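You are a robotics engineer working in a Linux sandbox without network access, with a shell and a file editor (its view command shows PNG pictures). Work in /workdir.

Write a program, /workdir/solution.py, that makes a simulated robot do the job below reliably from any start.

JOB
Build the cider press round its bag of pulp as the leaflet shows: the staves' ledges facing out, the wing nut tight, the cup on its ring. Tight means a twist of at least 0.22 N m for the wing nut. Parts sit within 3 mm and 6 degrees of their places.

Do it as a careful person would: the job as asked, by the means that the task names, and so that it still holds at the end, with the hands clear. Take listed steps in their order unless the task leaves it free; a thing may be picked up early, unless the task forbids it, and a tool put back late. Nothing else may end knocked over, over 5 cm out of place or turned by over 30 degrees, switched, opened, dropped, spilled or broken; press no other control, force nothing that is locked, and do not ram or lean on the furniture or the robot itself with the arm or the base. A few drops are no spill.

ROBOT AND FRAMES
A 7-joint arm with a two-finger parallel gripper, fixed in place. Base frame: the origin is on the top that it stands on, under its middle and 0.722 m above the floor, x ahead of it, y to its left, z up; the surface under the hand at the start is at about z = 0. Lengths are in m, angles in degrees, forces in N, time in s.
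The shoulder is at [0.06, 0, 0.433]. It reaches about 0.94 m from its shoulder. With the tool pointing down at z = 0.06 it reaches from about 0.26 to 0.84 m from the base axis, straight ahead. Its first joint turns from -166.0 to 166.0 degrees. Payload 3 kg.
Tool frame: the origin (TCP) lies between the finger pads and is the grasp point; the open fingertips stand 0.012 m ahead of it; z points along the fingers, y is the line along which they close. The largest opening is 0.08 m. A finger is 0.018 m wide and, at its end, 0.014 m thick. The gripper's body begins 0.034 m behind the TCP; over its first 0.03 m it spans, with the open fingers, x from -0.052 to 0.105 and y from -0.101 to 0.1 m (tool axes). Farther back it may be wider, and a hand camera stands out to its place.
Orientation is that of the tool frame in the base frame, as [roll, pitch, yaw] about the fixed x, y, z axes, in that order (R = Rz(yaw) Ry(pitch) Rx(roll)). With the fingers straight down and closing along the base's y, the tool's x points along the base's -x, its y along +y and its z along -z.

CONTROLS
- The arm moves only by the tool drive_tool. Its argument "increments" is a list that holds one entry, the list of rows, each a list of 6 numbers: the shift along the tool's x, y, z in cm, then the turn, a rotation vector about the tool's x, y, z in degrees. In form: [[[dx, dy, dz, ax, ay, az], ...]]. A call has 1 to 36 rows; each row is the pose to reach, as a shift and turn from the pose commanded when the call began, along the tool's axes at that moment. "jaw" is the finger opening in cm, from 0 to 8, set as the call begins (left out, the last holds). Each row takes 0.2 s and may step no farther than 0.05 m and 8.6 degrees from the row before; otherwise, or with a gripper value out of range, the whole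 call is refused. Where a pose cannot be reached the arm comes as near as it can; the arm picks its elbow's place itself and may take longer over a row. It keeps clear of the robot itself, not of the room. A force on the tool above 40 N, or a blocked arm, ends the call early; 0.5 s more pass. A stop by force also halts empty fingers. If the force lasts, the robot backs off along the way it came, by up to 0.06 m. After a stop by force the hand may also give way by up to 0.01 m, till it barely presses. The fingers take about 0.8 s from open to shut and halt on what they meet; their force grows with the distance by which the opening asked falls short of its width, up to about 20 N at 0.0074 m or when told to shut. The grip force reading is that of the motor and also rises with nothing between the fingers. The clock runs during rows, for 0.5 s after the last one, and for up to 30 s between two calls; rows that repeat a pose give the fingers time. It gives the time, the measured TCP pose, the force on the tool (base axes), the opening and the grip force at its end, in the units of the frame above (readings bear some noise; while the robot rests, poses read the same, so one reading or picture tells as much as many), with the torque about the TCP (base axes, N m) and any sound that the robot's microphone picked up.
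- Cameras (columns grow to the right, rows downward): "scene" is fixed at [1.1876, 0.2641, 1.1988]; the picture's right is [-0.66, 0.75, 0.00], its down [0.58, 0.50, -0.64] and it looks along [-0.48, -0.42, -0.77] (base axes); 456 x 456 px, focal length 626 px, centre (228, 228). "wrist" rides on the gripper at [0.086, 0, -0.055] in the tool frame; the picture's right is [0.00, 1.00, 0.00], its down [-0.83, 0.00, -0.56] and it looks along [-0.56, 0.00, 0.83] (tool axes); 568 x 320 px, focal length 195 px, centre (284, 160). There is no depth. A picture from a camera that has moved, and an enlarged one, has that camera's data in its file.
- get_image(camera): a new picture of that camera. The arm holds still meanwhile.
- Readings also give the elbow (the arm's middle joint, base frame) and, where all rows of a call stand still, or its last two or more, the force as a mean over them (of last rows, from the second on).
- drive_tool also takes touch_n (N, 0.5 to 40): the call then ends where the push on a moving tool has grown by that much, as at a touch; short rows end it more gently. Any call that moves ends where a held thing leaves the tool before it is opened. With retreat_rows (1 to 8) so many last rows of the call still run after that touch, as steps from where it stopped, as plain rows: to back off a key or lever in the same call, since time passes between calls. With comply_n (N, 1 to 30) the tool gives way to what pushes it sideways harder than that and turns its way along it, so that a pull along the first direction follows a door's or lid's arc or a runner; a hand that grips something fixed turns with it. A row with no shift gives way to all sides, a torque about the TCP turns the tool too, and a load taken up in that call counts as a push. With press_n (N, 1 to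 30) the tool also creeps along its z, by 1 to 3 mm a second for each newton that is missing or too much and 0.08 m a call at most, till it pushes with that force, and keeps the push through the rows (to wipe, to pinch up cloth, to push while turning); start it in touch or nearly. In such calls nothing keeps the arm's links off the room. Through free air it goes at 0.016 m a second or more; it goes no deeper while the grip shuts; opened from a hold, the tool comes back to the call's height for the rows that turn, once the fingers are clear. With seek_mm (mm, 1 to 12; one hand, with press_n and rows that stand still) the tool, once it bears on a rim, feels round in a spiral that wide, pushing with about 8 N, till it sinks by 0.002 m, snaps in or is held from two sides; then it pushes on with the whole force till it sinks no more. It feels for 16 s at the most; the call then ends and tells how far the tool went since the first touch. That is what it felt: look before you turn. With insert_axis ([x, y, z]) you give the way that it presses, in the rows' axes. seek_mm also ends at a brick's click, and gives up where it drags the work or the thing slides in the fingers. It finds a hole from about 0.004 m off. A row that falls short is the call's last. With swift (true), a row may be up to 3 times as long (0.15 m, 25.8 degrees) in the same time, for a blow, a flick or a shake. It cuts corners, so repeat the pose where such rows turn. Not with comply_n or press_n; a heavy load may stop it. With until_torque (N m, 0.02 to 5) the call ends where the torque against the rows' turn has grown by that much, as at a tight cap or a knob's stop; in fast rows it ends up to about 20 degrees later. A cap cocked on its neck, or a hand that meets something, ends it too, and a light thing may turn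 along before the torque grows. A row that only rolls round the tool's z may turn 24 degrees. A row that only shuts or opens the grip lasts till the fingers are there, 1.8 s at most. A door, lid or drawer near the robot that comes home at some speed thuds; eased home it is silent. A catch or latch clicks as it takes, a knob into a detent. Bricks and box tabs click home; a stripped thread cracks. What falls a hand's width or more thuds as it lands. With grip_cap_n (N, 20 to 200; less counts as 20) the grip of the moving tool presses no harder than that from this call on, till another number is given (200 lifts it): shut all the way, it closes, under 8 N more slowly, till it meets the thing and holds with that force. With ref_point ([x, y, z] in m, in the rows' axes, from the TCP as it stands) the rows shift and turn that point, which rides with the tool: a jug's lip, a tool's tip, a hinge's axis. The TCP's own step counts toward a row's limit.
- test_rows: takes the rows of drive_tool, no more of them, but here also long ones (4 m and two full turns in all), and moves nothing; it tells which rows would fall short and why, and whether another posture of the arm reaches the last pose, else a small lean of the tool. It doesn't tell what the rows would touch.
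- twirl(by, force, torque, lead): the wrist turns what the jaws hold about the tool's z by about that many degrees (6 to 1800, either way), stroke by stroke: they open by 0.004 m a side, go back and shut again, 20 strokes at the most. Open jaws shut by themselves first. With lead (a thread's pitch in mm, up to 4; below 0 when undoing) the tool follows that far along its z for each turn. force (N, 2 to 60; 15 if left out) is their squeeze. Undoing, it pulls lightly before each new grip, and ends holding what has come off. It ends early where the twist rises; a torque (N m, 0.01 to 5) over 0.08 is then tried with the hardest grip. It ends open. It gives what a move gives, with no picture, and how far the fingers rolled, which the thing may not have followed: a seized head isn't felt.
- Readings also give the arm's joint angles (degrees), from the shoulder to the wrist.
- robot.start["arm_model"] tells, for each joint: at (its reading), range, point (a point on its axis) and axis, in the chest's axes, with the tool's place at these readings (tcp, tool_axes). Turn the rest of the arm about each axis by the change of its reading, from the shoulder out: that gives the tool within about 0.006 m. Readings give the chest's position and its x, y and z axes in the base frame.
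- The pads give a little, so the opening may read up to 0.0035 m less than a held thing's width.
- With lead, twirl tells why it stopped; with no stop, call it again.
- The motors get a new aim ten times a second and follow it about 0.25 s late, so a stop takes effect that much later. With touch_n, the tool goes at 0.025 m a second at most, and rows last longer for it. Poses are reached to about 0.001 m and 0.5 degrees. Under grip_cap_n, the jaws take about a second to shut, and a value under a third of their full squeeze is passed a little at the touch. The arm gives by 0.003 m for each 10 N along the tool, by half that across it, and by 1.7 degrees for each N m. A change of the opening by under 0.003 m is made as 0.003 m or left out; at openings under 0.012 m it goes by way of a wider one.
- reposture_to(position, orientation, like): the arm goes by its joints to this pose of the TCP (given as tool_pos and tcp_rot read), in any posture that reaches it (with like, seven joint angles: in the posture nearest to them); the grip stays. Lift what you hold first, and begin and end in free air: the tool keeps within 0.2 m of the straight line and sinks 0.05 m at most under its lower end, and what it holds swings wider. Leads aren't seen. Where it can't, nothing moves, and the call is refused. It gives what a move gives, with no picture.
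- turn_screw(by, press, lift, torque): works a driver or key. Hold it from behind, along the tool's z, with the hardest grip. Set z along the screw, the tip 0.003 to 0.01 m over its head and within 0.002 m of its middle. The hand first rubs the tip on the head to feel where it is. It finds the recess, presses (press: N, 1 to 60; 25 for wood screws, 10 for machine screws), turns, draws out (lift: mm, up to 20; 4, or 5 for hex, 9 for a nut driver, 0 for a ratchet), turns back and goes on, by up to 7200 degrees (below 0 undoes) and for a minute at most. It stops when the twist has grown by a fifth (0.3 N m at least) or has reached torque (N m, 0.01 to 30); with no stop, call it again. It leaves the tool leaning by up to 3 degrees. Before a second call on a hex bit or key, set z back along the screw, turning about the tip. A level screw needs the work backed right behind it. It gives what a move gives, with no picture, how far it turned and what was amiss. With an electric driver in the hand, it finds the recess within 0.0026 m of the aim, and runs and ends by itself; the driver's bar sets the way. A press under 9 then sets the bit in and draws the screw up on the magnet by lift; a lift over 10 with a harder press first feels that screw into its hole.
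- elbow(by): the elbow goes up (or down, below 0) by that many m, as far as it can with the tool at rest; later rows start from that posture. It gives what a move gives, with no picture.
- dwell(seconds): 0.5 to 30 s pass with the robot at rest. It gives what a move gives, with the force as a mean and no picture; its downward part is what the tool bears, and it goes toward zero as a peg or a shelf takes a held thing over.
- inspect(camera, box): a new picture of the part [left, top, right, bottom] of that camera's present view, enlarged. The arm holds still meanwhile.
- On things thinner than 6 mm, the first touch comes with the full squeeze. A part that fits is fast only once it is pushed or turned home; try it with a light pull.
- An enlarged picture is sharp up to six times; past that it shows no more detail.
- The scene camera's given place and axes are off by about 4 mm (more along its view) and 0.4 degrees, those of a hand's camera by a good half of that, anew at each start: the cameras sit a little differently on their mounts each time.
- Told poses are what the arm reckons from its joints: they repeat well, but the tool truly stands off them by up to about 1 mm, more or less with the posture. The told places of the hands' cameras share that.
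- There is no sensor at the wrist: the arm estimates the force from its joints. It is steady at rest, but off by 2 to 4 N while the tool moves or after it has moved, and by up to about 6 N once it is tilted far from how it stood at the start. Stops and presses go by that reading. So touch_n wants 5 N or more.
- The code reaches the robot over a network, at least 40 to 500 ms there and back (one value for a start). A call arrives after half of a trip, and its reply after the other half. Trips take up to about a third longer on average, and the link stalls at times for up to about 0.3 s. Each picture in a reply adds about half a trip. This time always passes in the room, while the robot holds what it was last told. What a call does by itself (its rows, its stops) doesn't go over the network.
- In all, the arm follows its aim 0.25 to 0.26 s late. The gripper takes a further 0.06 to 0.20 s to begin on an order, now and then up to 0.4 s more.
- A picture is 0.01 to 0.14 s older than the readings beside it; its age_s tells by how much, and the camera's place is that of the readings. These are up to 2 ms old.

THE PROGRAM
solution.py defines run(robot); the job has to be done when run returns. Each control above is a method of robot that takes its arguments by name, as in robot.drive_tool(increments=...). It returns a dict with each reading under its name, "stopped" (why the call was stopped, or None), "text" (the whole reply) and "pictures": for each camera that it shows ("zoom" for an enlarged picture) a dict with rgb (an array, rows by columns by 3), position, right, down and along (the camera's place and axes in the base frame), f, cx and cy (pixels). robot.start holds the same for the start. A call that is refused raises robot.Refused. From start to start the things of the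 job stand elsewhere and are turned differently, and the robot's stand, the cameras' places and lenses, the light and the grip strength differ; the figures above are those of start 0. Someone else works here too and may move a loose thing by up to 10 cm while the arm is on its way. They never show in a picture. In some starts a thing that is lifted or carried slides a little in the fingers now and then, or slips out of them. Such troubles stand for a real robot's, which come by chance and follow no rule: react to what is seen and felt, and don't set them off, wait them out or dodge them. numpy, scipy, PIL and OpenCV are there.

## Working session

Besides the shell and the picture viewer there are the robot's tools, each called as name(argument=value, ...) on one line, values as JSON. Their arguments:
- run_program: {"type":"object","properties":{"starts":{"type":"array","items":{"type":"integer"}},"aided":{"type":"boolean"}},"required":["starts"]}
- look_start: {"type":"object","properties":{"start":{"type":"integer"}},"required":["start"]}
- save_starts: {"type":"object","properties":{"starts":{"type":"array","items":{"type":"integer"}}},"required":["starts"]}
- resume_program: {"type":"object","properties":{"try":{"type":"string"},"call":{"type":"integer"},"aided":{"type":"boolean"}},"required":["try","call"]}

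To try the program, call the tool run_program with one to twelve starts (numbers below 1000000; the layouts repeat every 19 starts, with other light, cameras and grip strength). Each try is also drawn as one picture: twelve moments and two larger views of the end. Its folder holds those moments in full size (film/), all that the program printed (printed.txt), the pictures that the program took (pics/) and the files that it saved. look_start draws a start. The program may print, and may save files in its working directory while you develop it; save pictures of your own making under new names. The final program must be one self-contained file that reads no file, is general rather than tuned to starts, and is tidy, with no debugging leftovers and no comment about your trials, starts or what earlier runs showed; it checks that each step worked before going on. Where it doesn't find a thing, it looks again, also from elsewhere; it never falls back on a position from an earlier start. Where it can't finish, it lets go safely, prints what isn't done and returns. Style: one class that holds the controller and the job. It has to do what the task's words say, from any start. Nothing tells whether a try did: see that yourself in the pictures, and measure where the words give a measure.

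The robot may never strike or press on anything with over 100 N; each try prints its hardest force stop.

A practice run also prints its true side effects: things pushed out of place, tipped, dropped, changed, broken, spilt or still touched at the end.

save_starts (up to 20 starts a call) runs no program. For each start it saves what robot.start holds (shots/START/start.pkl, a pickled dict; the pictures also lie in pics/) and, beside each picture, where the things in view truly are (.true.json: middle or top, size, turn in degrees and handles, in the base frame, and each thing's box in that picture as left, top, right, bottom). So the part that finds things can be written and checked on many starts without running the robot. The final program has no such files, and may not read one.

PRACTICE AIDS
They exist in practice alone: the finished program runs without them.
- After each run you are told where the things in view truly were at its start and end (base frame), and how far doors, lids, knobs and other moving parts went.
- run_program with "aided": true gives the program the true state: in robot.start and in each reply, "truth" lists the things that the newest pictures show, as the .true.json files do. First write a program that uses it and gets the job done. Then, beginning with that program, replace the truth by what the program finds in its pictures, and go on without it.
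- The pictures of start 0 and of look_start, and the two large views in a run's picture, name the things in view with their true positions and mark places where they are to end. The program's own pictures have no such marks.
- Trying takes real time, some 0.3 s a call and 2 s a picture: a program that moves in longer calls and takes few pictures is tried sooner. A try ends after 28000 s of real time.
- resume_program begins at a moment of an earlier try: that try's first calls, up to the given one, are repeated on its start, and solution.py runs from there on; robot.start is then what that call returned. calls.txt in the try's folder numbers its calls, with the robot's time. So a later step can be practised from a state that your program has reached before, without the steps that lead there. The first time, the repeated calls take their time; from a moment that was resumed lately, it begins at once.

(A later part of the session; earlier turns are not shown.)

```bash
cd /workdir; cat dev/p5_find.py
```

```text
# ---------------------------------------------------------------- finding things

CELL = 0.0025
PAD = 64
LEVEL = MAT_HEIGHT / 2
VOXEL = np.float32([CELL, CELL, LEVEL])
CERTAIN, SURE, LIKELY, POSSIBLE = 0.7, 0.6, 0.42, 0.3
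UPRIGHT, FLAT, ON_EDGE = np.eye(4), turn(Y, -90), turn(X, 90)

# For each part: how many there are, and its rests as (attitude, span and step of its turn).
PARTS = {
    "stand": (1, [(UPRIGHT, 360, 4)]),
    "hoop": (1, [(UPRIGHT, 180, 5)]),
    "half plate": (2, [(UPRIGHT, 360, 6)]),
    "wing nut": (1, [(UPRIGHT, 180, 5)]),
    "cup": (1, [(UPRIGHT, 1, 1)]),
    "disc": (1, [(UPRIGHT, 1, 1)]),
    "block": (2, [(UPRIGHT, 180, 6)]),
    "stave": (8, [(UPRIGHT, 360, 15), (FLAT, 180, 5), (ON_EDGE, 180, 5)]),
}
OVERTURNED = {
    "half plate": [(turn(Y, lean), 360, 8) for lean in (138.5, 180, -125.2, -90)],
    "wing nut": [(turn(X, 90), 360, 5), (turn(X, 180), 180, 5)],
    "cup": [(turn(Y, 85.5), 360, 8), (turn(Y, 180), 1, 1)],
}


def is_green(rgb):
    red, green, blue = np.moveaxis(rgb + 8, -1, 0)
    return (green > 0.91 * red) & (green > 1.16 * blue)


def lattice(frame, half_x, half_y, cell):
    """Points of a level grid round the frame's origin."""
    xs, ys = np.meshgrid(np.arange(-half_x, half_x, cell), np.arange(-half_y, half_y, cell))
    return carry(frame, np.stack([xs, ys, 0 * xs], -1))


def ground(mat, points, border=0.0):
    """Height of the table or the mat under the points."""
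    return MAT_HEIGHT * (np.abs(carry(inverse(mat.pose), points)[..., :2]) < MAT_SIZE / 2 + border).all(-1)


def guess_mat(views):
    """The level pose at which the mat covers most of the green in the pictures."""
    best = (-np.inf, None)
    for yaw in np.arange(0, 180, 1.5):
        cells = lattice(shift(0.3, 0, MAT_HEIGHT) @ turn(Z, yaw), 1.0, 1.0, 0.01)
        if yaw == 0:
            seen = np.array([in_frame(v, cells) for v in views])
            green = np.sum([is_green(sample(v, cells)) for v in views] * seen, 0) / (seen.sum(0) + 0.5)
            green, corner = np.maximum(green - 0.3, -0.05).astype(np.float32), cells[0, 0, :2]
        turned = cv2.remap(green, ((cells[..., :2] - corner) / 0.01).astype(np.float32), None, cv2.INTER_LINEAR)
        cover = cv2.blur(turned, tuple(np.rint(MAT_SIZE / 0.01).astype(int)), borderType=cv2.BORDER_CONSTANT)
        if cover.max() > best[0]:
            best = (cover.max(), pose(cells.reshape(-1, 3)[cover.argmax()] * (X + Y)) @ turn(Z, yaw))
    return best[1]


def edge_field(views, cells, height, masked=False):
    """The edges on which the pictures agree in a level plane: two parts for level ones, one for upright ones.

    If masked, only the pixels that the pictures' masks keep are heeded, and it takes four pictures to agree fully.
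    """
    rows, columns = cells.shape[:2]
    plane = np.c_[cells[0, 1] - cells[0, 0], cells[1, 0] - cells[0, 0], cells[0, 0] + height * Z]
    total, count = np.zeros((rows, columns, 3), np.float32), np.ones((rows, columns, 1), np.float32)
    for view in views:
        lens = np.array([[view.f, 0, view.centre[0]], [0, view.f, view.centre[1]], [0, 0, 1]])
        warp = lens @ view.pose[:3, :3].T @ (plane - np.outer(view.pose[:3, 3], Z))
        whole = np.ones(view.size[::-1], np.uint8)
        flat, seen, kept = (cv2.warpPerspective(image, warp, (columns, rows), flags=cv2.INTER_LINEAR | cv2.WARP_INVERSE_MAP)
                            for image in (cv2.GaussianBlur(view.image, None, 0.7), whole, view.mask if masked else whole))
        seen = cv2.erode(seen, np.ones((5, 5)))
        x, y, w, h = cv2.boundingRect(seen)
        if w:
            part = np.s_[y:y + h, x:x + w]
            level = 8 * (cv2.blur(flat[part], (7, 7)) + 20)
            gx, gy = (cv2.Sobel(flat[part], -1, *order) / level for order in ((1, 0), (0, 1)))
            a, b = (cv2.transform(g, np.ones((1, 3))) for g in (gy * gy - gx * gx, -2 * gx * gy))
            size = np.sqrt(cv2.magnitude(a, b)) + 1e-6
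            under = np.float32((view.pose[:3, 3] - cells[0, 0]) @ plane[:, :2] / CELL ** 2)
            u, v = np.arange(x, x + w, dtype="f") - under[0], np.arange(y, y + h, dtype="f")[:, None] - under[1]
            upright = (a * (u * u - v * v) + b * 2 * u * v) / (u * u + v * v + 100)
            total[part] += cv2.merge([a, b, upright]) * (seen[part] * kept[part] / (size * (size + 0.06)))[..., None]
            count[part] += seen[part][..., None]
    return (total / np.maximum(count, 5 if masked else 1)).astype(np.float16)


def resting(shape, attitude):
    """The pose in which the shape, so turned, rests on z = 0 with its middle over the origin."""
    corners = carry(attitude, shape.corners)
    return shift(*-(corners.min(0) + corners.max(0))[:2] / 2, -corners[:, 2].min()) @ attitude


def outline(shape, rest):
    """Edge pieces of a resting shape that show from above: place, direction and weight."""
    mid, along = carry(rest, shape.mid), unit(shape.half @ rest[:3, :3].T)
    eyes = [0.45 * Z + 0.2 * heading(a) for a in range(20, 380, 45)]
    share = np.mean([showing(shape, carry(inverse(rest), eye)) & ~hidden(shape, rest, eye, mid) for eye in eyes], 0)
    keep = np.random.default_rng(0).permutation(np.flatnonzero(share > 0.3))[:90]
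    weight = share * np.linalg.norm(shape.half, axis=1) * (1 - 0.3 * np.abs(along[:, 2]))
    return mid[keep], along[keep], weight[keep] / weight[keep].sum()


def propose(name, rests, planes, cells, most):
    """Poses at which the part's outline agrees best with the edge planes, the best first."""
    shape, proposals = SHAPES[name], []
    across = bearing(cells[0, 1] - cells[0, 0])
    rows, columns = cells.shape[:2]
    for attitude, span, step in rests:
        rest = resting(shape, attitude)
        mid, along, weight = outline(shape, rest)
        best, best_yaw = np.zeros((rows, columns), np.float32), np.zeros((rows, columns))
        for yaw in range(0, span, step):
            offsets = np.rint(carry(turn(Z, yaw), mid) / [CELL, CELL, LEVEL]).astype(int) + [PAD, PAD, 0]
            sectors = np.where(np.abs(along[:, 2]) > 0.7, 12, np.rint((bearing(along.T) + yaw) / 15) % 12).astype(int)
            score = np.zeros((rows, columns), np.float32)
            for (x, y, level), sector, w in zip(offsets, sectors, weight.astype(np.float32)):
                score += w * planes(level, sector)[y:y + rows, x:x + columns]
            best_yaw[score > best] = yaw
            best = np.maximum(best, score)
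        peaks = np.argwhere((best == cv2.dilate(best, np.ones((9, 9)))) & (best > 0))
        peaks = peaks[np.argsort(-best[tuple(peaks.T)])[:most]]
        for r, c in peaks:
            proposals.append(((best[r, c] - best[tuple(peaks[-1])]) / 255,
                              pose(cells[r, c]) @ turn(Z, across + best_yaw[r, c]) @ rest))
    return sorted(proposals, key=lambda proposal: -proposal[0])


def edge_planes(views, cells, mat):
    """A function that gives the edge strengths at a level over the ground, in one of 12 directions or upright."""
    on_mat = ground(mat, cells)[..., None] > 0
    field = lru_cache(maxsize=None)(lambda level: edge_field(views, cells, level * LEVEL))

    @lru_cache(maxsize=None)
    def planes(level, sector):
        edges = np.where(on_mat, field(level + 2), field(level)) @ np.float32(heading(30 * sector) if sector < 12 else Z)
        return np.pad((255 * np.clip(edges, 0, 1) ** 0.7).astype(np.uint8), PAD)

    return planes


def overlap(a, b, depth=MM):
    """Whether two things would cut into each other by more than the depth."""
    for one, other in ((a, b), (b, a)):
        points = carry(inverse(other.pose) @ one.pose, one.shape.core)
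        points = points[((points > other.shape.low) & (points < other.shape.high)).all(1) & (other.name != "mat" or points[:, 2] > 0.012)]
        if np.sum(depth_in(other.shape, points).min(1, initial=0.0) < -depth) > 0.04 * min(len(a.shape.core), len(b.shape.core)):
            return True
    return False


def on_brink(thing, mat):
    """Whether the thing lies over the mat's edge or the rack, where it may be tilted."""
    corners = carry(thing.pose, thing.shape.corners)
    rack = (np.abs(carry(inverse(mat.pose), corners)[:, :2] - (0.28, 0.18)) < (0.13, 0.06)).all(1)
    return rack.any() or ground(mat, corners, 0.003).max() > ground(mat, corners, -0.003).min()


def spun(thing, axis, degrees):
    """A thing like this one, turned about one of its own axes through its middle."""
    middle = pose(thing.shape.centre)
    return make_thing(thing.name, thing.pose @ middle @ turn(axis, degrees) @ inverse(middle))


def likenesses(thing):
    """The thing, and the ways round that a stave can be mistaken for."""
    flips = [] if thing.name != "stave" else [Z] if thing.pose[2, 2] > 0.97 else [X, Y, Z]
    return [thing, *[spun(thing, axis, 180) for axis in flips]]


def sinking(thing, mat):
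    """How far the thing reaches into the ground."""
    points = carry(thing.pose, thing.shape.skin)
    return (ground(mat, points, -0.004) - points[:, 2]).max()


def grounded(thing, mat):
    """Takes the small errors of tilt and height out of the fit of a part that rests on the ground."""
    at = pose(middle_of(thing)) @ squared(thing.pose) @ pose(-thing.shape.centre)
    if np.linalg.norm(carry(at, thing.shape.corners) - corners_of(thing), axis=1).max() > 0.002:
        at = thing.pose
    lift = sinking(make_thing(thing.name, at), mat)
    if abs(lift) < 0.003 and thing.name != "stand":
        thing.pose = shift(z=lift) @ at
    return thing


def examine(guess, views, known, mat, rng, bias=1.0):
    """The best fit of a part that was proposed at about that pose; another way round must beat it by the bias."""
    best = refit(make_thing(guess.name, guess.pose), views, known, leeway(2.5, 0.7, 0.3, 5), rng)
    if on_brink(guess, mat) or best.support < SURE:
        tilted = refit(make_thing(guess.name, guess.pose), views, known, leeway(4, 5, 7, 6), rng)
        best = tilted if tilted.support > 1.15 * best.support and sinking(tilted, mat) < 0.002 else best
    if best.support > POSSIBLE and best.name == "stave":
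        fits = [refit(t, views, known, leeway(1.5, 1, 1.5, 3), rng) for t in likenesses(best)]
        log_likeness(fits, views)
        best = max(fits, key=lambda t: t.support * (bias if t is best else 1))
    return grounded(best, mat)


def find_parts(wanted, views, cells, known, mat, rng):
    """Finds, over the cells, as many as it can of the wanted parts (name: count)."""
    planes, found = edge_planes(views, cells, mat), []
    for name, count in wanted.items():
        taken, fits = [*known, *found], []
        for view in views:
            view.mask = unexplained(view, taken)
        for score, at in propose(name, PARTS[name][1], planes, cells, 30):
            thing = make_thing(name, shift(z=ground(mat, carry(at, SHAPES[name].centre))) @ at)
            enough = len(best_apart(fits, count, CERTAIN)) == count
            if len(fits) > 2 * count + 10 or (enough and score < fits[-1].score - 0.03):
                break
            if not any(overlap(thing, t) for t in taken):
                fit = examine(thing, views, taken, mat, rng)
                fit.score = fits[-1].score if enough else score
                fits += [fit] * (not any(overlap(fit, t) for t in taken))
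        chosen = best_apart(fits, count, LIKELY)
        log(name, [round(t.support, 2) for t in chosen], [(round(t.support, 2), any(overlap(t,c) for c in chosen)) for t in fits if not any(t is c for c in chosen)])
        found += chosen
    return found


def best_apart(fits, count, least):
    """The best borne out of the fits, no two of them in one place."""
    chosen = []
    for thing in sorted(fits, key=lambda t: -t.support):
        if len(chosen) < count and thing.support > least and not any(overlap(thing, t) for t in chosen):
            chosen.append(thing)
    return chosen


def unexplained(view, known):
    """A mask of the pixels that lie neither on an edge of a known thing nor on the leaflet or the robot's stand."""
    eye, pixels = view.pose[:3, 3], np.stack(np.meshgrid(*[np.arange(2, n, 4) for n in view.size]), -1)
    rays = np.insert((pixels.reshape(-1, 2) - view.centre) / view.f, 2, 1, axis=1) @ view.pose[:3, :3].T
    mask = in_sight(view, eye + rays * (0.03 - eye[2]) / rays[:, 2:], [t for t in known if t.name not in PARTS])
    mask = cv2.resize(np.float32(mask).reshape(pixels.shape[:2]), view.size)
    for thing in known:
        shape = thing.shape
        seen = showing(shape, carry(inverse(thing.pose), eye))
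        seen[seen] = in_sight(view, carry(thing.pose, shape.mid[seen]), known)
        ends = carry(thing.pose, np.stack([shape.mid - shape.half, shape.mid + shape.half], 1)[seen])
        cv2.polylines(mask, np.int32(project(view, ends).round()), False, 0, 5)
    return mask


def agreement(shape, pieces, axes, middles, volume):
    """For many poses at once, how well those edge pieces of the shape lie on the edges in the volume."""
    def turned(vectors):
        return (np.float32(axes) @ np.float32(vectors[pieces]).T).transpose(1, 0, 2)

    voxels = (turned(shape.mid - shape.centre) + np.float32(middles).T[..., None]) / VOXEL[:, None, None]
    edges = volume.reshape(-1, 3).take(np.ravel_multi_index(np.int32(voxels + 0.5), volume.shape[:3], "clip"), 0)
    (x, y, z), up1, up2 = turned(unit(shape.half)), turned(shape.n1)[2], turned(shape.n2)[2]
    weight = np.clip(np.where(shape.sharp[pieces], 0.45 + np.maximum(up1, up2), 1 - np.abs(up1 + up2)), 0, 1)
    along = edges[..., 0] * (x * x - y * y) + edges[..., 1] * 2 * x * y + edges[..., 2] * z * z
    return np.sum(weight * np.sqrt(np.maximum(along, 0)), 1) / (weight.sum(1) + 4)


def swarm(shape, volume, rng, count):
    """Poses by chance, as axes and middles, each with one edge piece of the shape on a strong edge in the volume."""
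    odds = np.maximum(np.hypot(volume[..., 0], volume[..., 1]), volume[..., 2]).ravel().astype(float) ** 3 + 1e-12
    voxels = np.unravel_index(rng.choice(len(odds), count, p=odds / odds.sum()), volume.shape[:3])
    yaw = np.arctan2(volume[voxels][:, 1], volume[voxels][:, 0]) / 2 + np.pi * rng.integers(2, size=count)
    angles = np.c_[yaw, rng.uniform(-1.5, 1.5, count) * rng.random(count) ** 2, rng.uniform(0, 2 * np.pi, count)]
    along, side, piece = unit(shape.half), unit(np.cross(shape.half, shape.n1)), rng.integers(len(shape.mid), size=count)
    axes = Rotation.from_euler("ZYX", angles).as_matrix() @ np.stack([along, side, np.cross(along, side)], 1)[piece]
    return axes, np.transpose(voxels) * VOXEL - np.einsum("nij,nj->ni", axes, (shape.mid - shape.centre)[piece])


def leaders(scores, middles, each, total):
    """The indices of the best scores, but only so many from each region."""
    order = np.argsort(-scores)[:50 * total]
    regions = (middles[order] // 0.03) @ (1, 100, 10000)
    grouped = np.argsort(regions, kind="stable")
    ranks = np.arange(len(order)) - np.searchsorted(regions[grouped], regions[grouped])
    return order[np.sort(grouped[ranks < each])[:total]]


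def propose_fallen(name, views, cells, height, known, rng):
    """Poses in any attitude, up to that height, at which the part would explain edges that nothing else does."""
    shape = SHAPES[name]
    volume = np.stack([edge_field(views, cells, z, True).transpose(1, 0, 2) for z in np.arange(0, height, LEVEL)], 2)
    volume = np.pad(np.float32(volume[1:-1, 1:-1, 1:]), [(1, 1)] * 3 + [(0, 0)])
    soft, odds = gaussian_filter(volume, (1, 1, 0.6, 0)), np.linalg.norm(shape.half, axis=1) * (0.5 + shape.sharp)
    pieces = rng.choice(len(odds), min(len(odds), 90), False, odds / odds.sum())
    frame, earlier = pose(cells[0, 0]) @ turn(Z, bearing(cells[0, 1] - cells[0, 0])), []
    props = np.concatenate([carry(inverse(frame) @ t.pose, t.shape.marks) for t in known if t.name in PARTS or t.name == "stand"])
    axes, middles = swarm(shape, volume, rng, 1000000)
    lowest = middles[:, 2] + np.concatenate([(some @ (shape.corners - shape.centre).T).min(1) for some in np.split(axes[:, 2], 20)])
    propped = (lowest > -0.008) & (lowest < 0.033)
    propped[lowest > 0.033] = cKDTree(props).query(middles[lowest > 0.033], distance_upper_bound=shape.radius)[0] < 1
    axes, middles = axes[propped], middles[propped]
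    scores = np.concatenate([agreement(shape, pieces[:40], *some, soft) for some in zip(np.array_split(axes, 60), np.array_split(middles, 60))])
    for each, total, step, field in ((60, 6000, 3, soft), (25, 2500, 2, soft), (12, 1200, 1.4, soft), (8, 800, 1, volume), (6, 600, 0.7, volume)):
        best = leaders(scores, middles, each, total)
        axes, middles, scores = axes[best], middles[best], np.zeros(len(best))
        for twists in np.linspace(0, 1.4, 20)[:, None, None] * rng.normal(0, step * MM, (20, len(best), 6)):
            tried = Rotation.from_rotvec(1.6 * twists[:, 3:] / shape.radius).as_matrix() @ axes, middles + twists[:, :3]
            score = agreement(shape, pieces, *tried, field)
            better, scores = score > scores, np.maximum(score, scores)
            axes[better], middles[better] = tried[0][better], tried[1][better]
    for k in leaders(scores, middles, 4, 400):
        at = frame @ pose(middles[k], axes[k]) @ pose(-shape.centre)
        if all(np.percentile(skin.query(carry(at, shape.marks))[0], 90) > 0.006 for skin in earlier):
            earlier.append(cKDTree(carry(at, shape.skin)))
            yield at


def righted(thing):
    """The thing, in that one of the ways round in which it looks the same that is most nearly upright."""
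    step = {"block": 90, "disc": 180, "hoop": 180}.get(thing.name, 360)
    at = max((spun(thing, X, a).pose for a in range(0, 360, step)), key=lambda at: at[2, 2])
    thing.pose = at @ turn(Z, bearing(at[2]) * (thing.name in ROUND))
    return thing


def find_lost(name, guesses, views, cells, height, known, mat, rng):
    """The three best fits of a lost part: at the guesses, in its plain rests or, failing these, lying anyhow."""
    def borne(thing, slack=0.008):
        depth, behind = sinking(thing, mat), carry(inverse(mat.pose), middle_of(thing))[1] < 0.01 - MAT_SIZE[1] / 2
        return not behind and depth < slack and (depth > -slack or clearance(thing.shape, thing.pose, clutter) < slack)

    def fits_in(thing):
        return borne(thing, 0.006) and not any(overlap(thing, other, 0.0025) for other in known)

    clutter, fits = make_clutter(known), find_parts({name: 1}, views, cells, known, mat, rng)
    fits += [t for t in (examine(make_thing(name, at), views, known, mat, rng) for at in guesses)
             if not any(overlap(t, other) for other in known if other.name == name)]
    if views and name != "stand" and not best_apart(fits, 1, CERTAIN):
        overturned = propose(name, OVERTURNED.get(name, []), edge_planes(views, cells, mat), cells, 30)[:20]
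        fallen = [make_thing(name, shift(z=ground(mat, carry(at, SHAPES[name].centre))) @ at) for _, at in overturned]
        fallen += islice(filter(borne, (make_thing(name, at) for at in propose_fallen(name, views, cells, height, known, rng))), 80)
        fallen = list(filter(fits_in, [refit(t, views, known, leeway(3, 3, 4, 4), rng) for t in fallen]))
        fallen = [refit(spun(t, axis, a), views, known, leeway(2, 2, 4, 3), rng)
                  for t in best_apart(fallen, 5, POSSIBLE) for axis, a in ((X, 0), (X, 180), (Z, -15), (Z, 15))]
        fits += [examine(righted(t), views, known, mat, rng) for t in best_apart(filter(fits_in, fallen), 3, POSSIBLE)]
    return [righted(t) for t in best_apart(filter(borne, fits), 3, POSSIBLE)]
```

```bash
cd /workdir; cat dev/p8_job.py | head -c 29000
```

```text
    # ------------------------------------------------------------ finding and measuring

    def calibrate(self, things, spreads, views, reaches):
        """Fits the things together with the place of the camera on its mount."""
        for reach in reaches:
            error = settle_poses(things, spreads, views, self.others(*things), reach * MM, leeway(3, 3, 0.3, 0.3), JITTER)
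            self.mount = self.mount @ twisted(np.eye(4), error)
            for view in views:
                view.pose = view.told @ self.mount

    def find_mat(self, views):
        guess = guess_mat(views)
        mats = [make_thing("mat", guess @ turn(Z, yaw)) for yaw in (0, 180)]
        for mat in mats:
            search_pose(mat, views, self.things, leeway(8, 0, 0, 1), self.random)
            for reach in (0.012, 0.007):
                settle_poses([mat], [leeway(6, 0, 0, 1)], views, self.things, reach, view_spread=leeway(2, 2, 0.2, 0.2))
        self.mat = max(mats, key=lambda mat: edge_support(mat, views, self.things)[0])
        self.things.append(self.mat)
        self.calibrate([self.mat], [leeway(4, 0, 0, 0.5)], views, (8, 5, 3))
        log("mat", self.mat.pose[:3, 3], bearing(self.mat.pose[:3, 0]), edge_support(self.mat, views, self.others(self.mat)), twist_between(np.eye(4), self.mount))

    def views_round(self, points, bearings, margin=0.01, distance=0.38):
        """Pictures of the points from several sides."""
        centre, views = points.mean(0), []
        for side in bearings:
            eyes = [centre + distance * unit(heading(side + aside) * slope + Z)
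                    for slope in (0.6, 0.4) for aside in (0, -25, 25)]
            if self.face(centre, eyes, [0, -0.3, -0.3, -0.3, -0.6, -0.6]):
                views.append(self.snap(points, margin))
        return views

    def table_cells(self):
        return lattice(self.mat.pose @ shift(0, 0.12), 0.66, 0.38, CELL)

    def missing(self):
        counts = {name: count - sum(t.name == name for t in self.things) for name, (count, _) in PARTS.items()}
        return {name: count for name, count in counts.items() if count}

    def take_stock(self):
        """Finds the mat, the stand and the parts, and calibrates the hand's camera on them."""
        self.move(shift(z=max(0, 0.38 - self.tool[2, 3])) @ self.aim)
        views = self.survey()
        self.find_mat(views)
        for attempt in range(3):
            if self.missing():
                views = self.survey(0.04) if attempt else views
                self.things += find_parts(self.missing(), views, self.table_cells(), self.things, self.mat, self.random)
        self.stand = next((t for t in self.things if t.name == "stand"), None)
        if not self.stand:
            raise Impasse("the stand was not found")
        near = self.views_round(carry(self.stand.pose, TRAY[:-1]), (0, 90, 180, 270))
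        self.calibrate([self.mat, self.stand], [leeway(2, 0, 0, 0.2), leeway(3, 2, 1, 1)], views + near, (5, 3, 2, 1.5))
        self.footing, self.stand.lost = self.stand.pose, edge_support(self.stand, near, self.others(self.stand))[0] < LIKELY
        log("stand", show(self.stand.pose), edge_support(self.stand, near, self.others(self.stand)), twist_between(np.eye(4), self.mount))
        for thing in self.loose():
            grounded(refit(thing, views, self.things, leeway(1.5, 1, 1, 2), self.random), self.mat)
        for thing in self.loose():
            self.tell_ends(thing)
        self.things += [make_thing(name, NOWHERE) for name, count in self.missing().items() for _ in range(count)]

    def tell_ends(self, thing):
        """Looks at a lying stave from its sides, to tell its tongue from its foot."""
        if thing.name == "stave" and thing.pose[2, 2] < 0.97:
            along = bearing(thing.pose[:3, 2])
            views = self.views_round(corners_of(thing), (along + 90, along - 90), distance=0.27)
            if views:
                self.confirm(thing, views, 1.0)

    def loose(self):
        return [t for t in self.others() if t.name in PARTS and t is not self.stand and not t.seat]

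    def confirm(self, thing, views=None, bias=1.3, within=0.012):
        """Measures a loose part, by default from where the hand is, and notes if it is not there."""
        views = views or [self.snap(corners_of(thing), 0.02)]
        fit = examine(thing, views, self.others(thing), self.mat, self.random, bias)
        log("  confirm", thing.name, show(fit.pose), "moved", gap(thing.pose, fit.pose), "support", fit.support, fit.evidence)
        log_view("confirm", views[-1], [fit], self.others(thing))
        last, evidence = edge_support(fit, views[-1:], self.others(thing))
        moved = np.linalg.norm(middle_of(fit) - middle_of(thing))
        thing.lost = fit.support < LIKELY or last < 0.25 and evidence > 20 or moved > within
        thing.pose = thing.pose if thing.lost else fit.pose

    def look_round(self, views, skipped):
        """Checks that the loose parts near the camera, in wide pictures, are where they were."""
        for thing in self.loose():
            near = [v for v in views if gap(v.pose, thing.pose)[0] < 1.3 * MM * v.f and in_frame(v, corners_of(thing)).all()]
            if near and thing is not skipped and not thing.lost:
                fit = refit(make_thing(thing.name, thing.pose), near, self.others(thing), leeway(1.5, 0.3, 0.3, 2), self.random)
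                log("    round", thing.name, thing.pose[:3, 3], gap(thing.pose, fit.pose), fit.support, fit.evidence)
                thing.lost = fit.evidence > 20 and fit.support < 0.15
                thing.pose = grounded(fit, self.mat).pose if fit.evidence > 20 and fit.support > SURE else thing.pose

    def put(self, thing, at):
        """Notes where a thing is; what sits on the stand goes with it."""
        for rider in self.things:
            if rider.seat and thing is self.stand:
                rider.pose = at @ inverse(thing.pose) @ rider.pose
        thing.pose = at

    def occupant(self, seat):
        return next((t for t in self.things if t.seat is seat), None)

    def note_seat(self, part):
        """Notes in which seat, if in any, the part now sits as it should."""
        part.seat = None
        for seat in LEAFLET:
            if seat.name == part.name and not part.lost and not self.occupant(seat):
                errors = [misfit(seat, self.stand.pose @ place, part.pose) for place in (seat.pose, seat.ways[0][-1])]
                part.seat = seat if np.less(errors, (0.0025, 5)).all(1).any() else part.seat

    def astray(self, part, distance, degrees):
        return np.greater(misfit(part.seat, self.stand.pose @ part.seat.pose, part.pose), (distance, degrees)).any()

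    def sightings(self, name, last):
        """Ever wider looks for a lost thing: pictures, cells, the height up to which it may lie, and likely poses."""
        for span, first in () if last is None else ((130, 45), (200, 0)):
            centre, guesses = pose(carry(last, SHAPES[name].centre) * (X + Y)), [last]
            points = carry(centre, lathe((span, 20), sides=8) * MM)
            if gap(centre, self.stand.pose)[0] < 0.2:
                points = np.r_[points, carry(self.stand.pose, TRAY)]
                guesses = [last, *[self.stand.pose @ seat.pose for seat in LEAFLET if seat.name == name and not self.occupant(seat)]]
            guesses = [at @ turn(Z, a) for at in guesses for a in range(0, 180, 20 if name == "wing nut" else 180)]
            views = self.views_round(points, range(first, 360, 90), SHAPES[name].radius / 2, 0.42)
            yield views, lattice(centre, *[1.4 * span * MM] * 2, CELL), 0.245, guesses
        for _ in range(2):
            yield self.survey(0.04), self.table_cells(), 0.1, []

    def find_again(self, thing):
        """Looks for a lost thing round where it was, and then over the whole table; doubtful finds get a close look.

        Each time that it has to be looked for again without having been in the fingers, a find is trusted less.
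        """
        thing.seat, best = None, []
        for views, cells, height, guesses in self.sightings(thing.name, thing.last if thing.pose is NOWHERE else thing.pose):
            self.look_round(views, thing)
            known = [t for t in self.others(thing) if not t.lost and not (t.seat and thing is self.stand)]
            fits = find_lost(thing.name, guesses, views, cells, height, known, self.mat, self.random)
            log("  search", thing.name, len(views), [(show(t.pose), t.support) for t in fits])
            log_views("search", views, fits, known)
            for fit in list(fits):
                if not best_apart(fits, 1, CERTAIN):
                    views = self.views_round(corners_of(fit), range(20, 360, 90), 0.025, 0.3)
                    cells = lattice(pose(middle_of(fit) * (X + Y)), *[fit.shape.radius + 0.04] * 2, CELL)
                    fits = [t for t in fits if t is not fit]
                    fits += find_lost(fit.name, [fit.pose], views, cells, middle_of(fit)[2] + 0.07, known, self.mat, self.random)
                    log("  close look", thing.name, len(views), [(show(t.pose), t.support) for t in fits])
                    log_views("close", views, best_apart(fits, 1, 0), known)
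            best = best_apart(best + fits, 1, (LIKELY + SURE) / 2)
            if best_apart(best, 1, SURE + thing.doubt):
                break
        if not best:
            raise Impasse(f"a {thing.name} is not to be found")
        self.put(thing, best[0].pose)
        thing.lost, thing.doubt = False, thing.doubt + 0.1
        self.footing = thing.pose if thing is self.stand else self.footing
        self.tell_ends(thing)
        self.note_seat(thing)

    def measure_stand(self, across=1.0):
        """Fits the stand, with all that is on it, to a picture from the arm's present posture.

        One picture tells little of its tilt and height: they are kept from when it was seen from all sides.
        From low down the camera sees the board edge-on, which tells nothing.
        """
        if (self.tool @ CAMERA)[2, 3] < 0.08:
            return
        view = self.snap(carry(self.stand.pose, TRAY) if self.tool[2, 3] > 0.15 else corners_of(self.stand))
        tray = shift(z=0.07)
        slid = twist_between(self.footing @ tray, self.stand.pose @ tray) * (1, 1, 0, 0, 0, 1)
        for spread in (leeway(across, 0.5, 0.05, across / 3), leeway(4, 0.7, 0.2, 1.5)):
            fit = refit(make_thing("stand", twisted(self.footing @ tray, slid) @ inverse(tray)), [view],
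                        [t for t in self.things if t is not self.stand], spread, self.random)
            log("  stand moved", 1000 * twist_between(self.stand.pose, fit.pose), "support", fit.support, fit.evidence)
            log_view("stand", view, [fit], self.others(self.stand))
            if fit.evidence < 25:
                return
            if fit.support > 0.3:
                self.put(self.stand, fit.pose)
                return
        self.stand.lost = True
        raise Mishap("the stand was not where it had been")

    def measure_held(self):
        """Measures how the part lies in the fingers; it must not have slid since this was last known.

        One picture tells depth poorly, so the hold that the part was taken in stands till it is clearly beaten.
        """
        part, before = self.held, self.hold
        part.pose = self.tool @ before
        view, fits = self.snap(corners_of(part)), []
        sag = unit(-view.tool[2, :3] * (X + Z) + 0.01 * Z) * MM
        slips = [pose(distance * sag) for distance in (9, 17, 25, 33)] + [turn(Y, a) for a in (-15, 15, -30, 30)]
        trials = [(self.known_hold, 0.25, 0.3, 0.11), (before, 1.5, 2.5, 0.05), (before, 4, 6, 0), (before, 9, 13, 0)]
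        for hold, slide, swivel, credit in trials + [(slip @ before, 4, 6, -0.04) for slip in slips]:
            spread = leeway_in_hand(view.tool, (view.tool @ hold)[:3, 3], slide, swivel)
            fits.append(refit(make_thing(part.name, view.tool @ hold), [view], self.others(), spread, self.random))
            fits[-1].credit = credit
            if len(fits) > 1 and max(t.support for t in fits) > CERTAIN:
                break
        fit = max(fits, key=lambda t: t.support + t.credit)
        log("  held", part.name, "change", 1000 * twist_between(inverse(self.hold), inverse(fit.pose) @ view.tool), "support", [t.support for t in fits], fit.evidence, self.width)
        log_view("held", view, [fit], self.others())
        part.pose, self.hold = fit.pose, inverse(view.tool) @ fit.pose
        self.known_hold = self.known_hold if fit is fits[0] else self.hold
        if np.greater(gap(inverse(before), inverse(self.hold)), (0.003, 4)).any():
            raise Mishap(f"the {part.name} slid in the fingers")

    # ------------------------------------------------------------ taking and putting

    def feel(self, target, stride=0.001, force=6):
        """Moves gently toward the target till something is touched; how far short of it the tool stopped."""
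        self.move(target, stride=stride, touch_n=force)
        log("  feel", self.stopped, "short", 1000 * (self.tool[:3, 3] - target[:3, 3]), "force", self.force)
        return gap(self.tool, target)[0]

    def approach(self, thing, tool, opening, joints):
        """Brings the hand close to a pose at a loose part; that pose, as the part is then seen to lie."""
        planned = thing.pose
        self.jaws(opening)
        self.travel(joints)
        self.look_round([self.snap()], thing)
        views = []
        for back, within in ((0.04, 0.012), (0.02, 0.004)):
            views.append(self.snap(corners_of(thing), 0.02))
            self.confirm(thing, views, within=within)
            if any(t.lost for t in self.things) or gap(planned, thing.pose)[1] > 20:
                raise Mishap("a part was not where it had been")
            target = thing.pose @ inverse(planned) @ tool
            if self.hand_room(target, opening, self.clutter(thing), 70) < 0.5 * MM:
                raise Mishap(f"the hand has too little room at a {thing.name}")
            self.above = target @ shift(z=-gap(self.above, target)[0])
            self.move(*[self.above] * (back > 0.03), target @ shift(z=-back), stride=0.015)
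        return target

    def take(self, move):
        """Grips a part and lifts it."""
        thing, planned = move.thing, move.thing.pose
        tool = self.approach(thing, planned @ move.grip.pose, move.pick.opening, move.pick.joints[0])
        thing.lost = True
        if self.feel(tool, 0.002, 8) > 0.003:
            thing.lost, self.shunned = bool(self.stopped), [*self.shunned, tool]
            raise Mishap(f"the fingers met something on their way to a {thing.name}")
        self.jaws(0)
        log("  gripped", self.width, move.grip.width, self.reply["grip_force"], self.force)
        if abs(self.width - move.grip.width + MM) > min(0.0035, 0.5 * move.grip.width):
            self.jaws(move.pick.opening)
            raise Mishap(f"the fingers did not close on a {thing.name} as they should")
        self.held, self.grip, self.hold = thing, move.grip, inverse(self.tool) @ thing.pose
        self.hold = self.known_hold = shift(y=-carry(self.hold, move.grip.contact)[1]) @ self.hold
        lift = [thing.pose @ inverse(planned) @ at @ inverse(self.hold) for at in move.pick.way[-2::-1]]
        thing.lost, thing.doubt, self.above = False, 0.0, lift[-1]
        self.move(*lift, stride=0.015)
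        self.measure_held()

    def drag(self, move):
        """Drags a part over the ground with the fingertips pressed on its top."""
        thing = move.thing
        start = self.approach(thing, move.tools[0], move.opening, move.joints[0])
        thing.lost, self.shunned = True, [*self.shunned, start]
        if self.feel(shift(z=-0.005) @ start) > 0.012 or not self.stopped:
            raise Mishap(f"the fingers did not come down on a {thing.name} as they should")
        tools = [self.aim @ inverse(move.tools[0]) @ tool for tool in move.tools]
        self.move(*tools[1:], stride=0.004, swing=3, press_n=8)
        log("  dragged", self.stopped, self.force)
        self.above, thing.pose = self.aim @ shift(z=-0.08), self.aim @ inverse(tools[0]) @ thing.pose
        self.move(shift(z=0.006) @ self.aim, self.above, stride=0.015)
        self.confirm(thing)

    def release(self, drop):
        """Lets go of the part and draws the hand back."""
        part, self.held = self.held, None
        part.pose, self.above = self.tool @ self.hold, self.aim @ shift(z=-drop.back)
        self.jaws(drop.opening)
        self.move(self.aim @ shift(z=-0.03), stride=0.006)
        self.move(self.above)

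    def set_down(self, drop):
        """Stands the held part on a free spot."""
        part, way = self.held, drop.way
        self.move(*[at @ inverse(self.hold) for at in [*way[:-1], shift(z=0.02) @ way[-1]][:len(way)]], stride=0.015)
        self.feel(shift(z=0.004) @ way[-1] @ inverse(self.hold), 0.004, 8)
        self.feel(shift(z=-0.004) @ way[-1] @ inverse(self.hold), force=5)
        self.release(drop)
        self.confirm(part)

    def over(self, place):
        """The tool's pose that has the held part at a pose in the stand's frame."""
        return self.stand.pose @ place @ inverse(self.hold)

    def line_up(self, place):
        """Brings the held part to a pose in the stand's frame, by what the camera sees of both."""
        for attempt in range(5):
            self.move(pose(RUN_UP) @ self.over(place), stride=0.012)
            self.move(self.over(place), stride=0.003, rest=1)
            self.measure_held()
            self.measure_stand()
            error = twist_between(self.stand.pose @ place, self.held.pose)
            log("  line up", 1000 * error[:3], np.degrees(error[3:]))
            if np.linalg.norm(error[:2]) < (0.5 + 0.1 * attempt) * MM and np.linalg.norm(error[3:]) < np.radians(1):
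                return

    def insert(self, way):
        """Takes the held part down the way, given in the stand's frame, till it is felt to be home.

        Where it bears on a rim it is lifted and tried a little aside, mostly along the camera's line of sight.
        """
        for ahead, aside in PECKS:
            sight = bearing((inverse(self.stand.pose) @ self.aim)[:3, :3] @ (self.hold[:3, 3] - CAMERA[:3, 3]))
            self.line_up(pose((ahead * heading(sight) + aside * heading(sight + 90)) * MM) @ way[0])
            for place in way[1:-1]:
                self.feel(self.over(place), 0.003, 8)
            home = self.over(way[-1])
            below = pose((self.aim - home)[:3, 3] * (X + Y) * (len(way) < 3) - 0.004 * Z) @ home
            self.feel(below, force=8)
            if 0.003 < (self.tool - home)[2, 3] < 0.55 * (way[-2] - way[-1])[2, 3]:
                self.feel(below, force=10)
            log("  seated?", 1000 * (self.tool[:3, 3] - home[:3, 3]), ahead, aside)
            if gap(self.tool, home)[0] < 0.003 + 0.001 * np.hypot(ahead, aside) / 2 or self.tool[2, 3] < home[2, 3]:
                return
            self.move(*map(self.over, way[-2::-1]), stride=0.005)
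        raise Mishap(f"the {self.held.name} would not go home")

    def rolls(self, degrees, lead=0.0):
        """Poses that roll the tool about its own axis, and advance it by the lead for each turn."""
        return [self.aim @ shift(z=lead * a / 360) @ turn(Z, a) for a in np.linspace(0, degrees, 4)[1:]]

    def start_nut(self, way):
        """Sets the nut on the spindle with the wrist wound back, and turns it into the thread."""
        self.move(*self.rolls(STROKE[0] - 90 - self.joints[6]), swing=8)
        self.above, yaw = self.aim, bearing((inverse(self.stand.pose) @ self.aim @ self.hold)[:3, 0])
        self.insert([pose(place[:3, 3]) @ turn(Z, yaw) for place in way])
        self.wind()

    def wind(self):
        """Turns the gripped nut on to the end of the wrist's stroke, unless the twist rises."""
        self.move(*self.rolls(STROKE[1] - self.joints[6], PITCH), swing=5.2, until_torque=0.6)
        log("    wound", bool(self.stopped), self.force, self.torque, self.joints[6], self.width)

    def hover(self, tools, clutter):
        """Takes the hand into the free air behind the handiest of those poses, and returns that one."""
        options = [(self.strain(rows).max() + 8 * (1 + tool[2, 2]), rows[0], tool) for tool in tools
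                   for rows in [self.reach(clutter, tool @ shift(z=-0.06), tool)] if rows is not None]
        if not options:
            raise Impasse("the top of the press is out of reach")
        _, joints, tool = min(options, key=lambda option: option[0] + np.abs(option[1] - self.joints).max() / 300)
        self.travel(joints)
        return tool

    def tighten(self, nut):
        """Turns the nut down till the fingers slide round its hub, which takes about twice the twist that is asked.

        The last strokes are short and quick, so that the parts under the nut have no time to creep.
        """
        grip = next(grip for grip in grips_for(nut.name) if grip.final)
        off = inverse(nut.pose @ grip.pose) @ self.aim
        if np.linalg.norm(off[:2, 3]) > 0.01 or angle(off[:3, 2], Z) > 5:
            self.hover([nut.pose @ grip.pose @ turn(Z, a) for a in range(0, 360, 30)], self.clutter(nut))
        driven, stalls, wary = False, 0, 0
        for _ in range(70):
            self.move(*self.rolls(STROKE[0] - self.joints[6]), swing=8)
            self.above, expected = self.aim, bearing(nut.pose[:3, 0])
            self.measure_placed(nut, [make_thing(nut.name, nut.pose @ turn(Z, lag)) for lag in range(0, 180, 15)], 1.7, 6)
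            self.check_seat(nut)
            low = (inverse(self.stand.pose) @ nut.pose)[2, 3] < NUT_LOW
            stalls = stalls + 1 if driven and 6 < (bearing(nut.pose[:3, 0]) - expected) % 180 < 160 else 0
            log("    lag", (bearing(nut.pose[:3, 0]) - expected + 20) % 180 - 20, low, stalls, wary)
            if stalls > (0 if low else 1):
                self.tight = True
                return
            tool = min((nut.pose @ turn(Z, a) @ grip.pose for a in (0, 180)), key=lambda t: gap(t, self.aim)[1])
            self.jaws(0.04)
            self.move(tool @ shift(z=-0.03), tool @ shift(z=-0.008), stride=0.008)
            if self.feel(tool, 0.003, 8) > 0.003:
                raise Mishap("the fingers met something on their way to the wing nut")
            self.jaws(0)
            tool, driven = self.tool, abs(self.width - grip.width) < 0.004
            if driven and (low or stalls or wary):
                self.move(self.aim @ turn(Z, 36), swing=20)
                log("    nudged", self.torque, self.width)
            elif driven:
                self.wind()
            driven, wary = driven and not self.stopped, 3 if self.stopped else max(wary - 1, 0)
            nut.pose = self.tool @ inverse(tool) @ nut.pose
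            self.jaws(0.04)
            self.move(self.aim @ shift(z=-0.03), stride=0.008)
        raise Impasse("the wing nut does not come tight")

    def measure_placed(self, part, guesses, across=1.5, yaw=2):
        """Measures a part that was put on the press. The ring round the cup tells best where the stand is under that."""
        self.measure_stand()
        view = self.snap(corners_of(part))
        fits = [refit(t, [view], self.others(part), leeway(across, 1, 0.7, yaw), self.random) for t in guesses]
        fit = max(fits, key=lambda t: t.support * (1.5 if t is fits[0] else 1))
        log_view("seat", view, [fit], self.others(part))
        part.pose, part.lost = fit.pose, fit.support < 0.3 and fit.evidence > 10
        if part.name == "cup" and not part.lost:
            place = self.stand.pose @ LEAFLET[-1].pose
            ring = make_thing("ring", place @ shift(z=(inverse(place) @ part.pose)[2, 3]))
            refit(ring, [view], self.others(self.stand), leeway(2.5, 0, 0, 0), self.random)
            log("  ring", 1000 * (ring.pose - place)[:3, 3], ring.support, ring.evidence)
            if ring.support > SURE and ring.evidence > 15:
                self.put(self.stand, pose((ring.pose - place)[:3, 3]) @ self.stand.pose)
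        log("  in seat", show(inverse(self.stand.pose) @ fit.pose), [t.support for t in fits], fit.evidence)

    def check_seat(self, part):
        self.note_seat(part)
        if not part.seat:
            part.lost = True
            raise Mishap(f"a {part.name} does not sit as it should")

    def adjust(self, part, place, tool, drop):
        """Grips a part again as the hand left it at that pose, and slides it to its place, till it is seen to be there."""
        for _ in range(3):
            axes, centre = self.stand.pose[:3, :2], part.shape.centre
            error = axes @ axes.T @ (carry(self.stand.pose @ place, centre) - middle_of(part))
            if part.lost or not 0.0013 < np.linalg.norm(error) < 0.012 or angle(part.pose[:3, 2], self.stand.pose[:3, 2]) > 4:
                return
            tool = pose(axes @ axes.T @ (middle_of(part) - carry(tool @ self.hold, centre))) @ tool
            self.move(tool @ shift(z=-0.03))
            if self.feel(tool, 0.003, 8) > 0.003:
                self.move(self.above)
                return
            self.jaws(0)
            self.held, self.hold = part, inverse(self.tool) @ part.pose
            self.feel(pose(error) @ self.aim, force=8)
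            tool = self.aim
            self.release(drop)
            self.measure_placed(part, [make_thing(part.name, part.pose)])

    def deliver(self, goal, seat):
        """Puts the held part in its seat or, if that is not the goal or can't be done now, on a free spot."""
        part = self.held
        drop = self.plan_drop(goal, seat)
        log("  drop", "seat" if drop.goal.seat else "stage", "caution", self.caution, "room", drop.room, drop.joints[1].round())
        self.travel(drop.joints[-1])
        self.measure_held()
        if not drop.goal.seat:
            self.set_down(drop)
            return
        way = [inverse(self.stand.pose) @ at for at in drop.way]
        self.measure_stand(1.5)
        self.move(self.over(way[0]))
        self.start_nut(way[1:]) if seat.name == "wing nut" else self.insert(way[1:])
        tool = self.aim
        self.release(drop)
        self.measure_placed(part, [*likenesses(make_thing(part.name, part.pose)), make_thing(part.name, self.stand.pose @ way[-1])])
        if part.name in ("half plate", "block", "cup"):
            self.adjust(part, way[-1], tool, drop)
        self.check_seat(part)

    def squeeze(self, blocks):
        """Pushes the two blocks together to their places, with a finger on the outer side of each."""
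        clutter, opening, self.caution = self.clutter(*blocks), 0.076, 0.6
        tools = [self.stand.pose @ shift(z=0.196) @ turn(Z, yaw) @ turn(Y, lean) for yaw in (0, 180) for lean in range(140, 221, 10)]
        self.jaws(opening)
        place = inverse(self.stand.pose) @ self.hover([t for t in tools if self.hand_room(t, opening, clutter, 70) > 0.003], clutter)
        for back in (0.035, 0.018):
            self.measure_stand()
            self.move(self.stand.pose @ place @ shift(z=-back), stride=0.008)
        if self.feel(self.stand.pose @ place, 0.002, 8) > 0.003:
            raise Mishap("the fingers met something on their way to the blocks")
        self.jaws(0.056)
        log("  squeezed", self.width, self.force, self.reply["grip_force"])
        self.jaws(opening)
        self.move(self.aim @ shift(z=-0.03), self.above, stride=0.012)
        for block in blocks:
            self.measure_placed(block, [make_thing("block", at) for at in (self.stand.pose @ block.seat.pose, block.pose)])
            self.check_seat(block)
        if any(self.astray(block, 0.0025, 5) for block in blocks):
            raise Mishap("the blocks did not close up")

    # ------------------------------------------------------------ the job

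    def draw_back(self):
        """Takes the hand back into free air."""
        if self.held:
            self.jaws(0)
        if self.above is not None and gap(self.aim, self.above)[0] > 0.002:
            self.move(self.above, stride=0.01, touch_n=15)

    def recover(self):
        """Draws the hand back and finds again whatever was lost from sight or from the fingers."""
        self.draw_back()
        for thing in self.others() * 2:
            if thing.lost:
                self.find_again(thing)

    def candidates(self, name, last):
        """The loose parts of that name: the one last moved, then those farthest from the robot."""
        return sorted((t for t in self.loose() if t.name == name),
                      key=lambda t: (not (last and t is last.thing), -np.linalg.norm(t.pose[:2, 3])))

    def fill(self, seat):
        """Brings a part to that seat, in as many moves and attempts as it takes."""
        move, self.shunned, setbacks = None, [], 0
        for _ in range(24):
            try:
                self.recover()
  
```

```bash
cd /workdir; cat dev/p8_job.py | tail -c +29001
```

```text
              if not self.held and not self.occupant(seat):
                    move, setbacks = self.plan(self.candidates(seat.name, move), seat, move), 0
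                    log_move(self, move, seat)
                    self.take(move) if move.goal else self.drag(move)
                if self.held:
                    self.deliver(move.goal if setbacks < 4 else None, seat)
                if self.occupant(seat) and seat.name == "wing nut" and not self.tight:
                    self.tighten(self.occupant(seat))
                if self.occupant(seat):
                    return
            except (Mishap, ValueError, self.robot.Refused) as mishap:
                print(f"Setback: {mishap}.")
                log_trace(mishap)
                setbacks += 1
                if move and move.goal and not self.held and not move.thing.lost:
                    self.shunned.append(move.thing.pose @ move.grip.pose)
            except Impasse:
                if not self.shunned:
                    raise
                self.shunned = []
        raise Impasse(f"no {seat.name} could be brought to its place")

    def close_up(self, seats):
        """The blocks are set down wide, to leave room for a finger between them; this brings them to their places."""
        for _ in range(4):
            for seat in seats:
                self.fill(seat)
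            try:
                return self.squeeze([self.occupant(seat) for seat in seats])
            except (Mishap, Impasse, self.robot.Refused) as mishap:
                print(f"Setback: {mishap}.")

    def inspect_press(self):
        """Measures the stand and all parts on it from four sides, and notes those that do not sit as they should."""
        views = self.views_round(carry(self.stand.pose, np.r_[TRAY, [(0.145, 0, 0.02)]]), range(0, 360, 90), distance=0.3)
        stand = refit(make_thing("stand", self.stand.pose), views, self.others(self.stand), leeway(1.5, 1, 0.2, 0.5), self.random)
        self.put(self.stand, stand.pose)
        for part in [t for t in self.things if t.seat]:
            refit(part, views, self.others(part), leeway(2.2, 1, 0.7, 3), self.random)
            log("  final", part.name, show(inverse(self.stand.pose) @ part.pose), misfit(part.seat, self.stand.pose @ part.seat.pose, part.pose), part.support, part.evidence)
            if part.evidence > 40 and (part.support < 0.15 or self.astray(part, 0.003, 6)):
                part.seat, part.lost = None, True
        log_views("final", views, [t for t in self.things if t.seat], self.things)

    def build(self):
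        self.take_stock()
        for seat in LEAFLET:
            if seat.name == "disc":
                self.close_up([other for other in LEAFLET if other.name == "block"])
            self.fill(seat)
            log_state(self)
        self.inspect_press()
        self.fill(LEAFLET[-1])

    def let_go(self):
        """Sets down what is still in the fingers, on a free spot or else right under them, and draws back."""
        for attempt in range(4):
            try:
                self.draw_back()
                if self.held and attempt < 2:
                    self.deliver(None, next(seat for seat in LEAFLET if seat.name == self.held.name))
                elif self.held:
                    self.feel(shift(z=-self.aim[2, 3]) @ self.aim, 0.005)
                    self.release(Record(back=0.08, opening=self.width + 0.012))
                return
            except Exception as reason:
                print(f"Setback: {reason}.")
                log_trace(reason)

    def work(self):
        """Does the job, ends with the hand empty and clear, and tells what is not done."""
        try:
            self.build()
        except Exception as reason:
            print(f"Stopped: {reason}.")
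            log_trace(reason)
        self.let_go()
        missing = [f"{seat.name} not in its place" for seat in LEAFLET if not self.occupant(seat)]
        missing += ["wing nut not tight"] * (not self.tight)
        print("Not done: " + ", ".join(missing) + "." if missing else "The press is built and its wing nut is tight.")
        log_state(self)
        log_truth(self)


def run(robot):
    CiderPress(robot).work()
```

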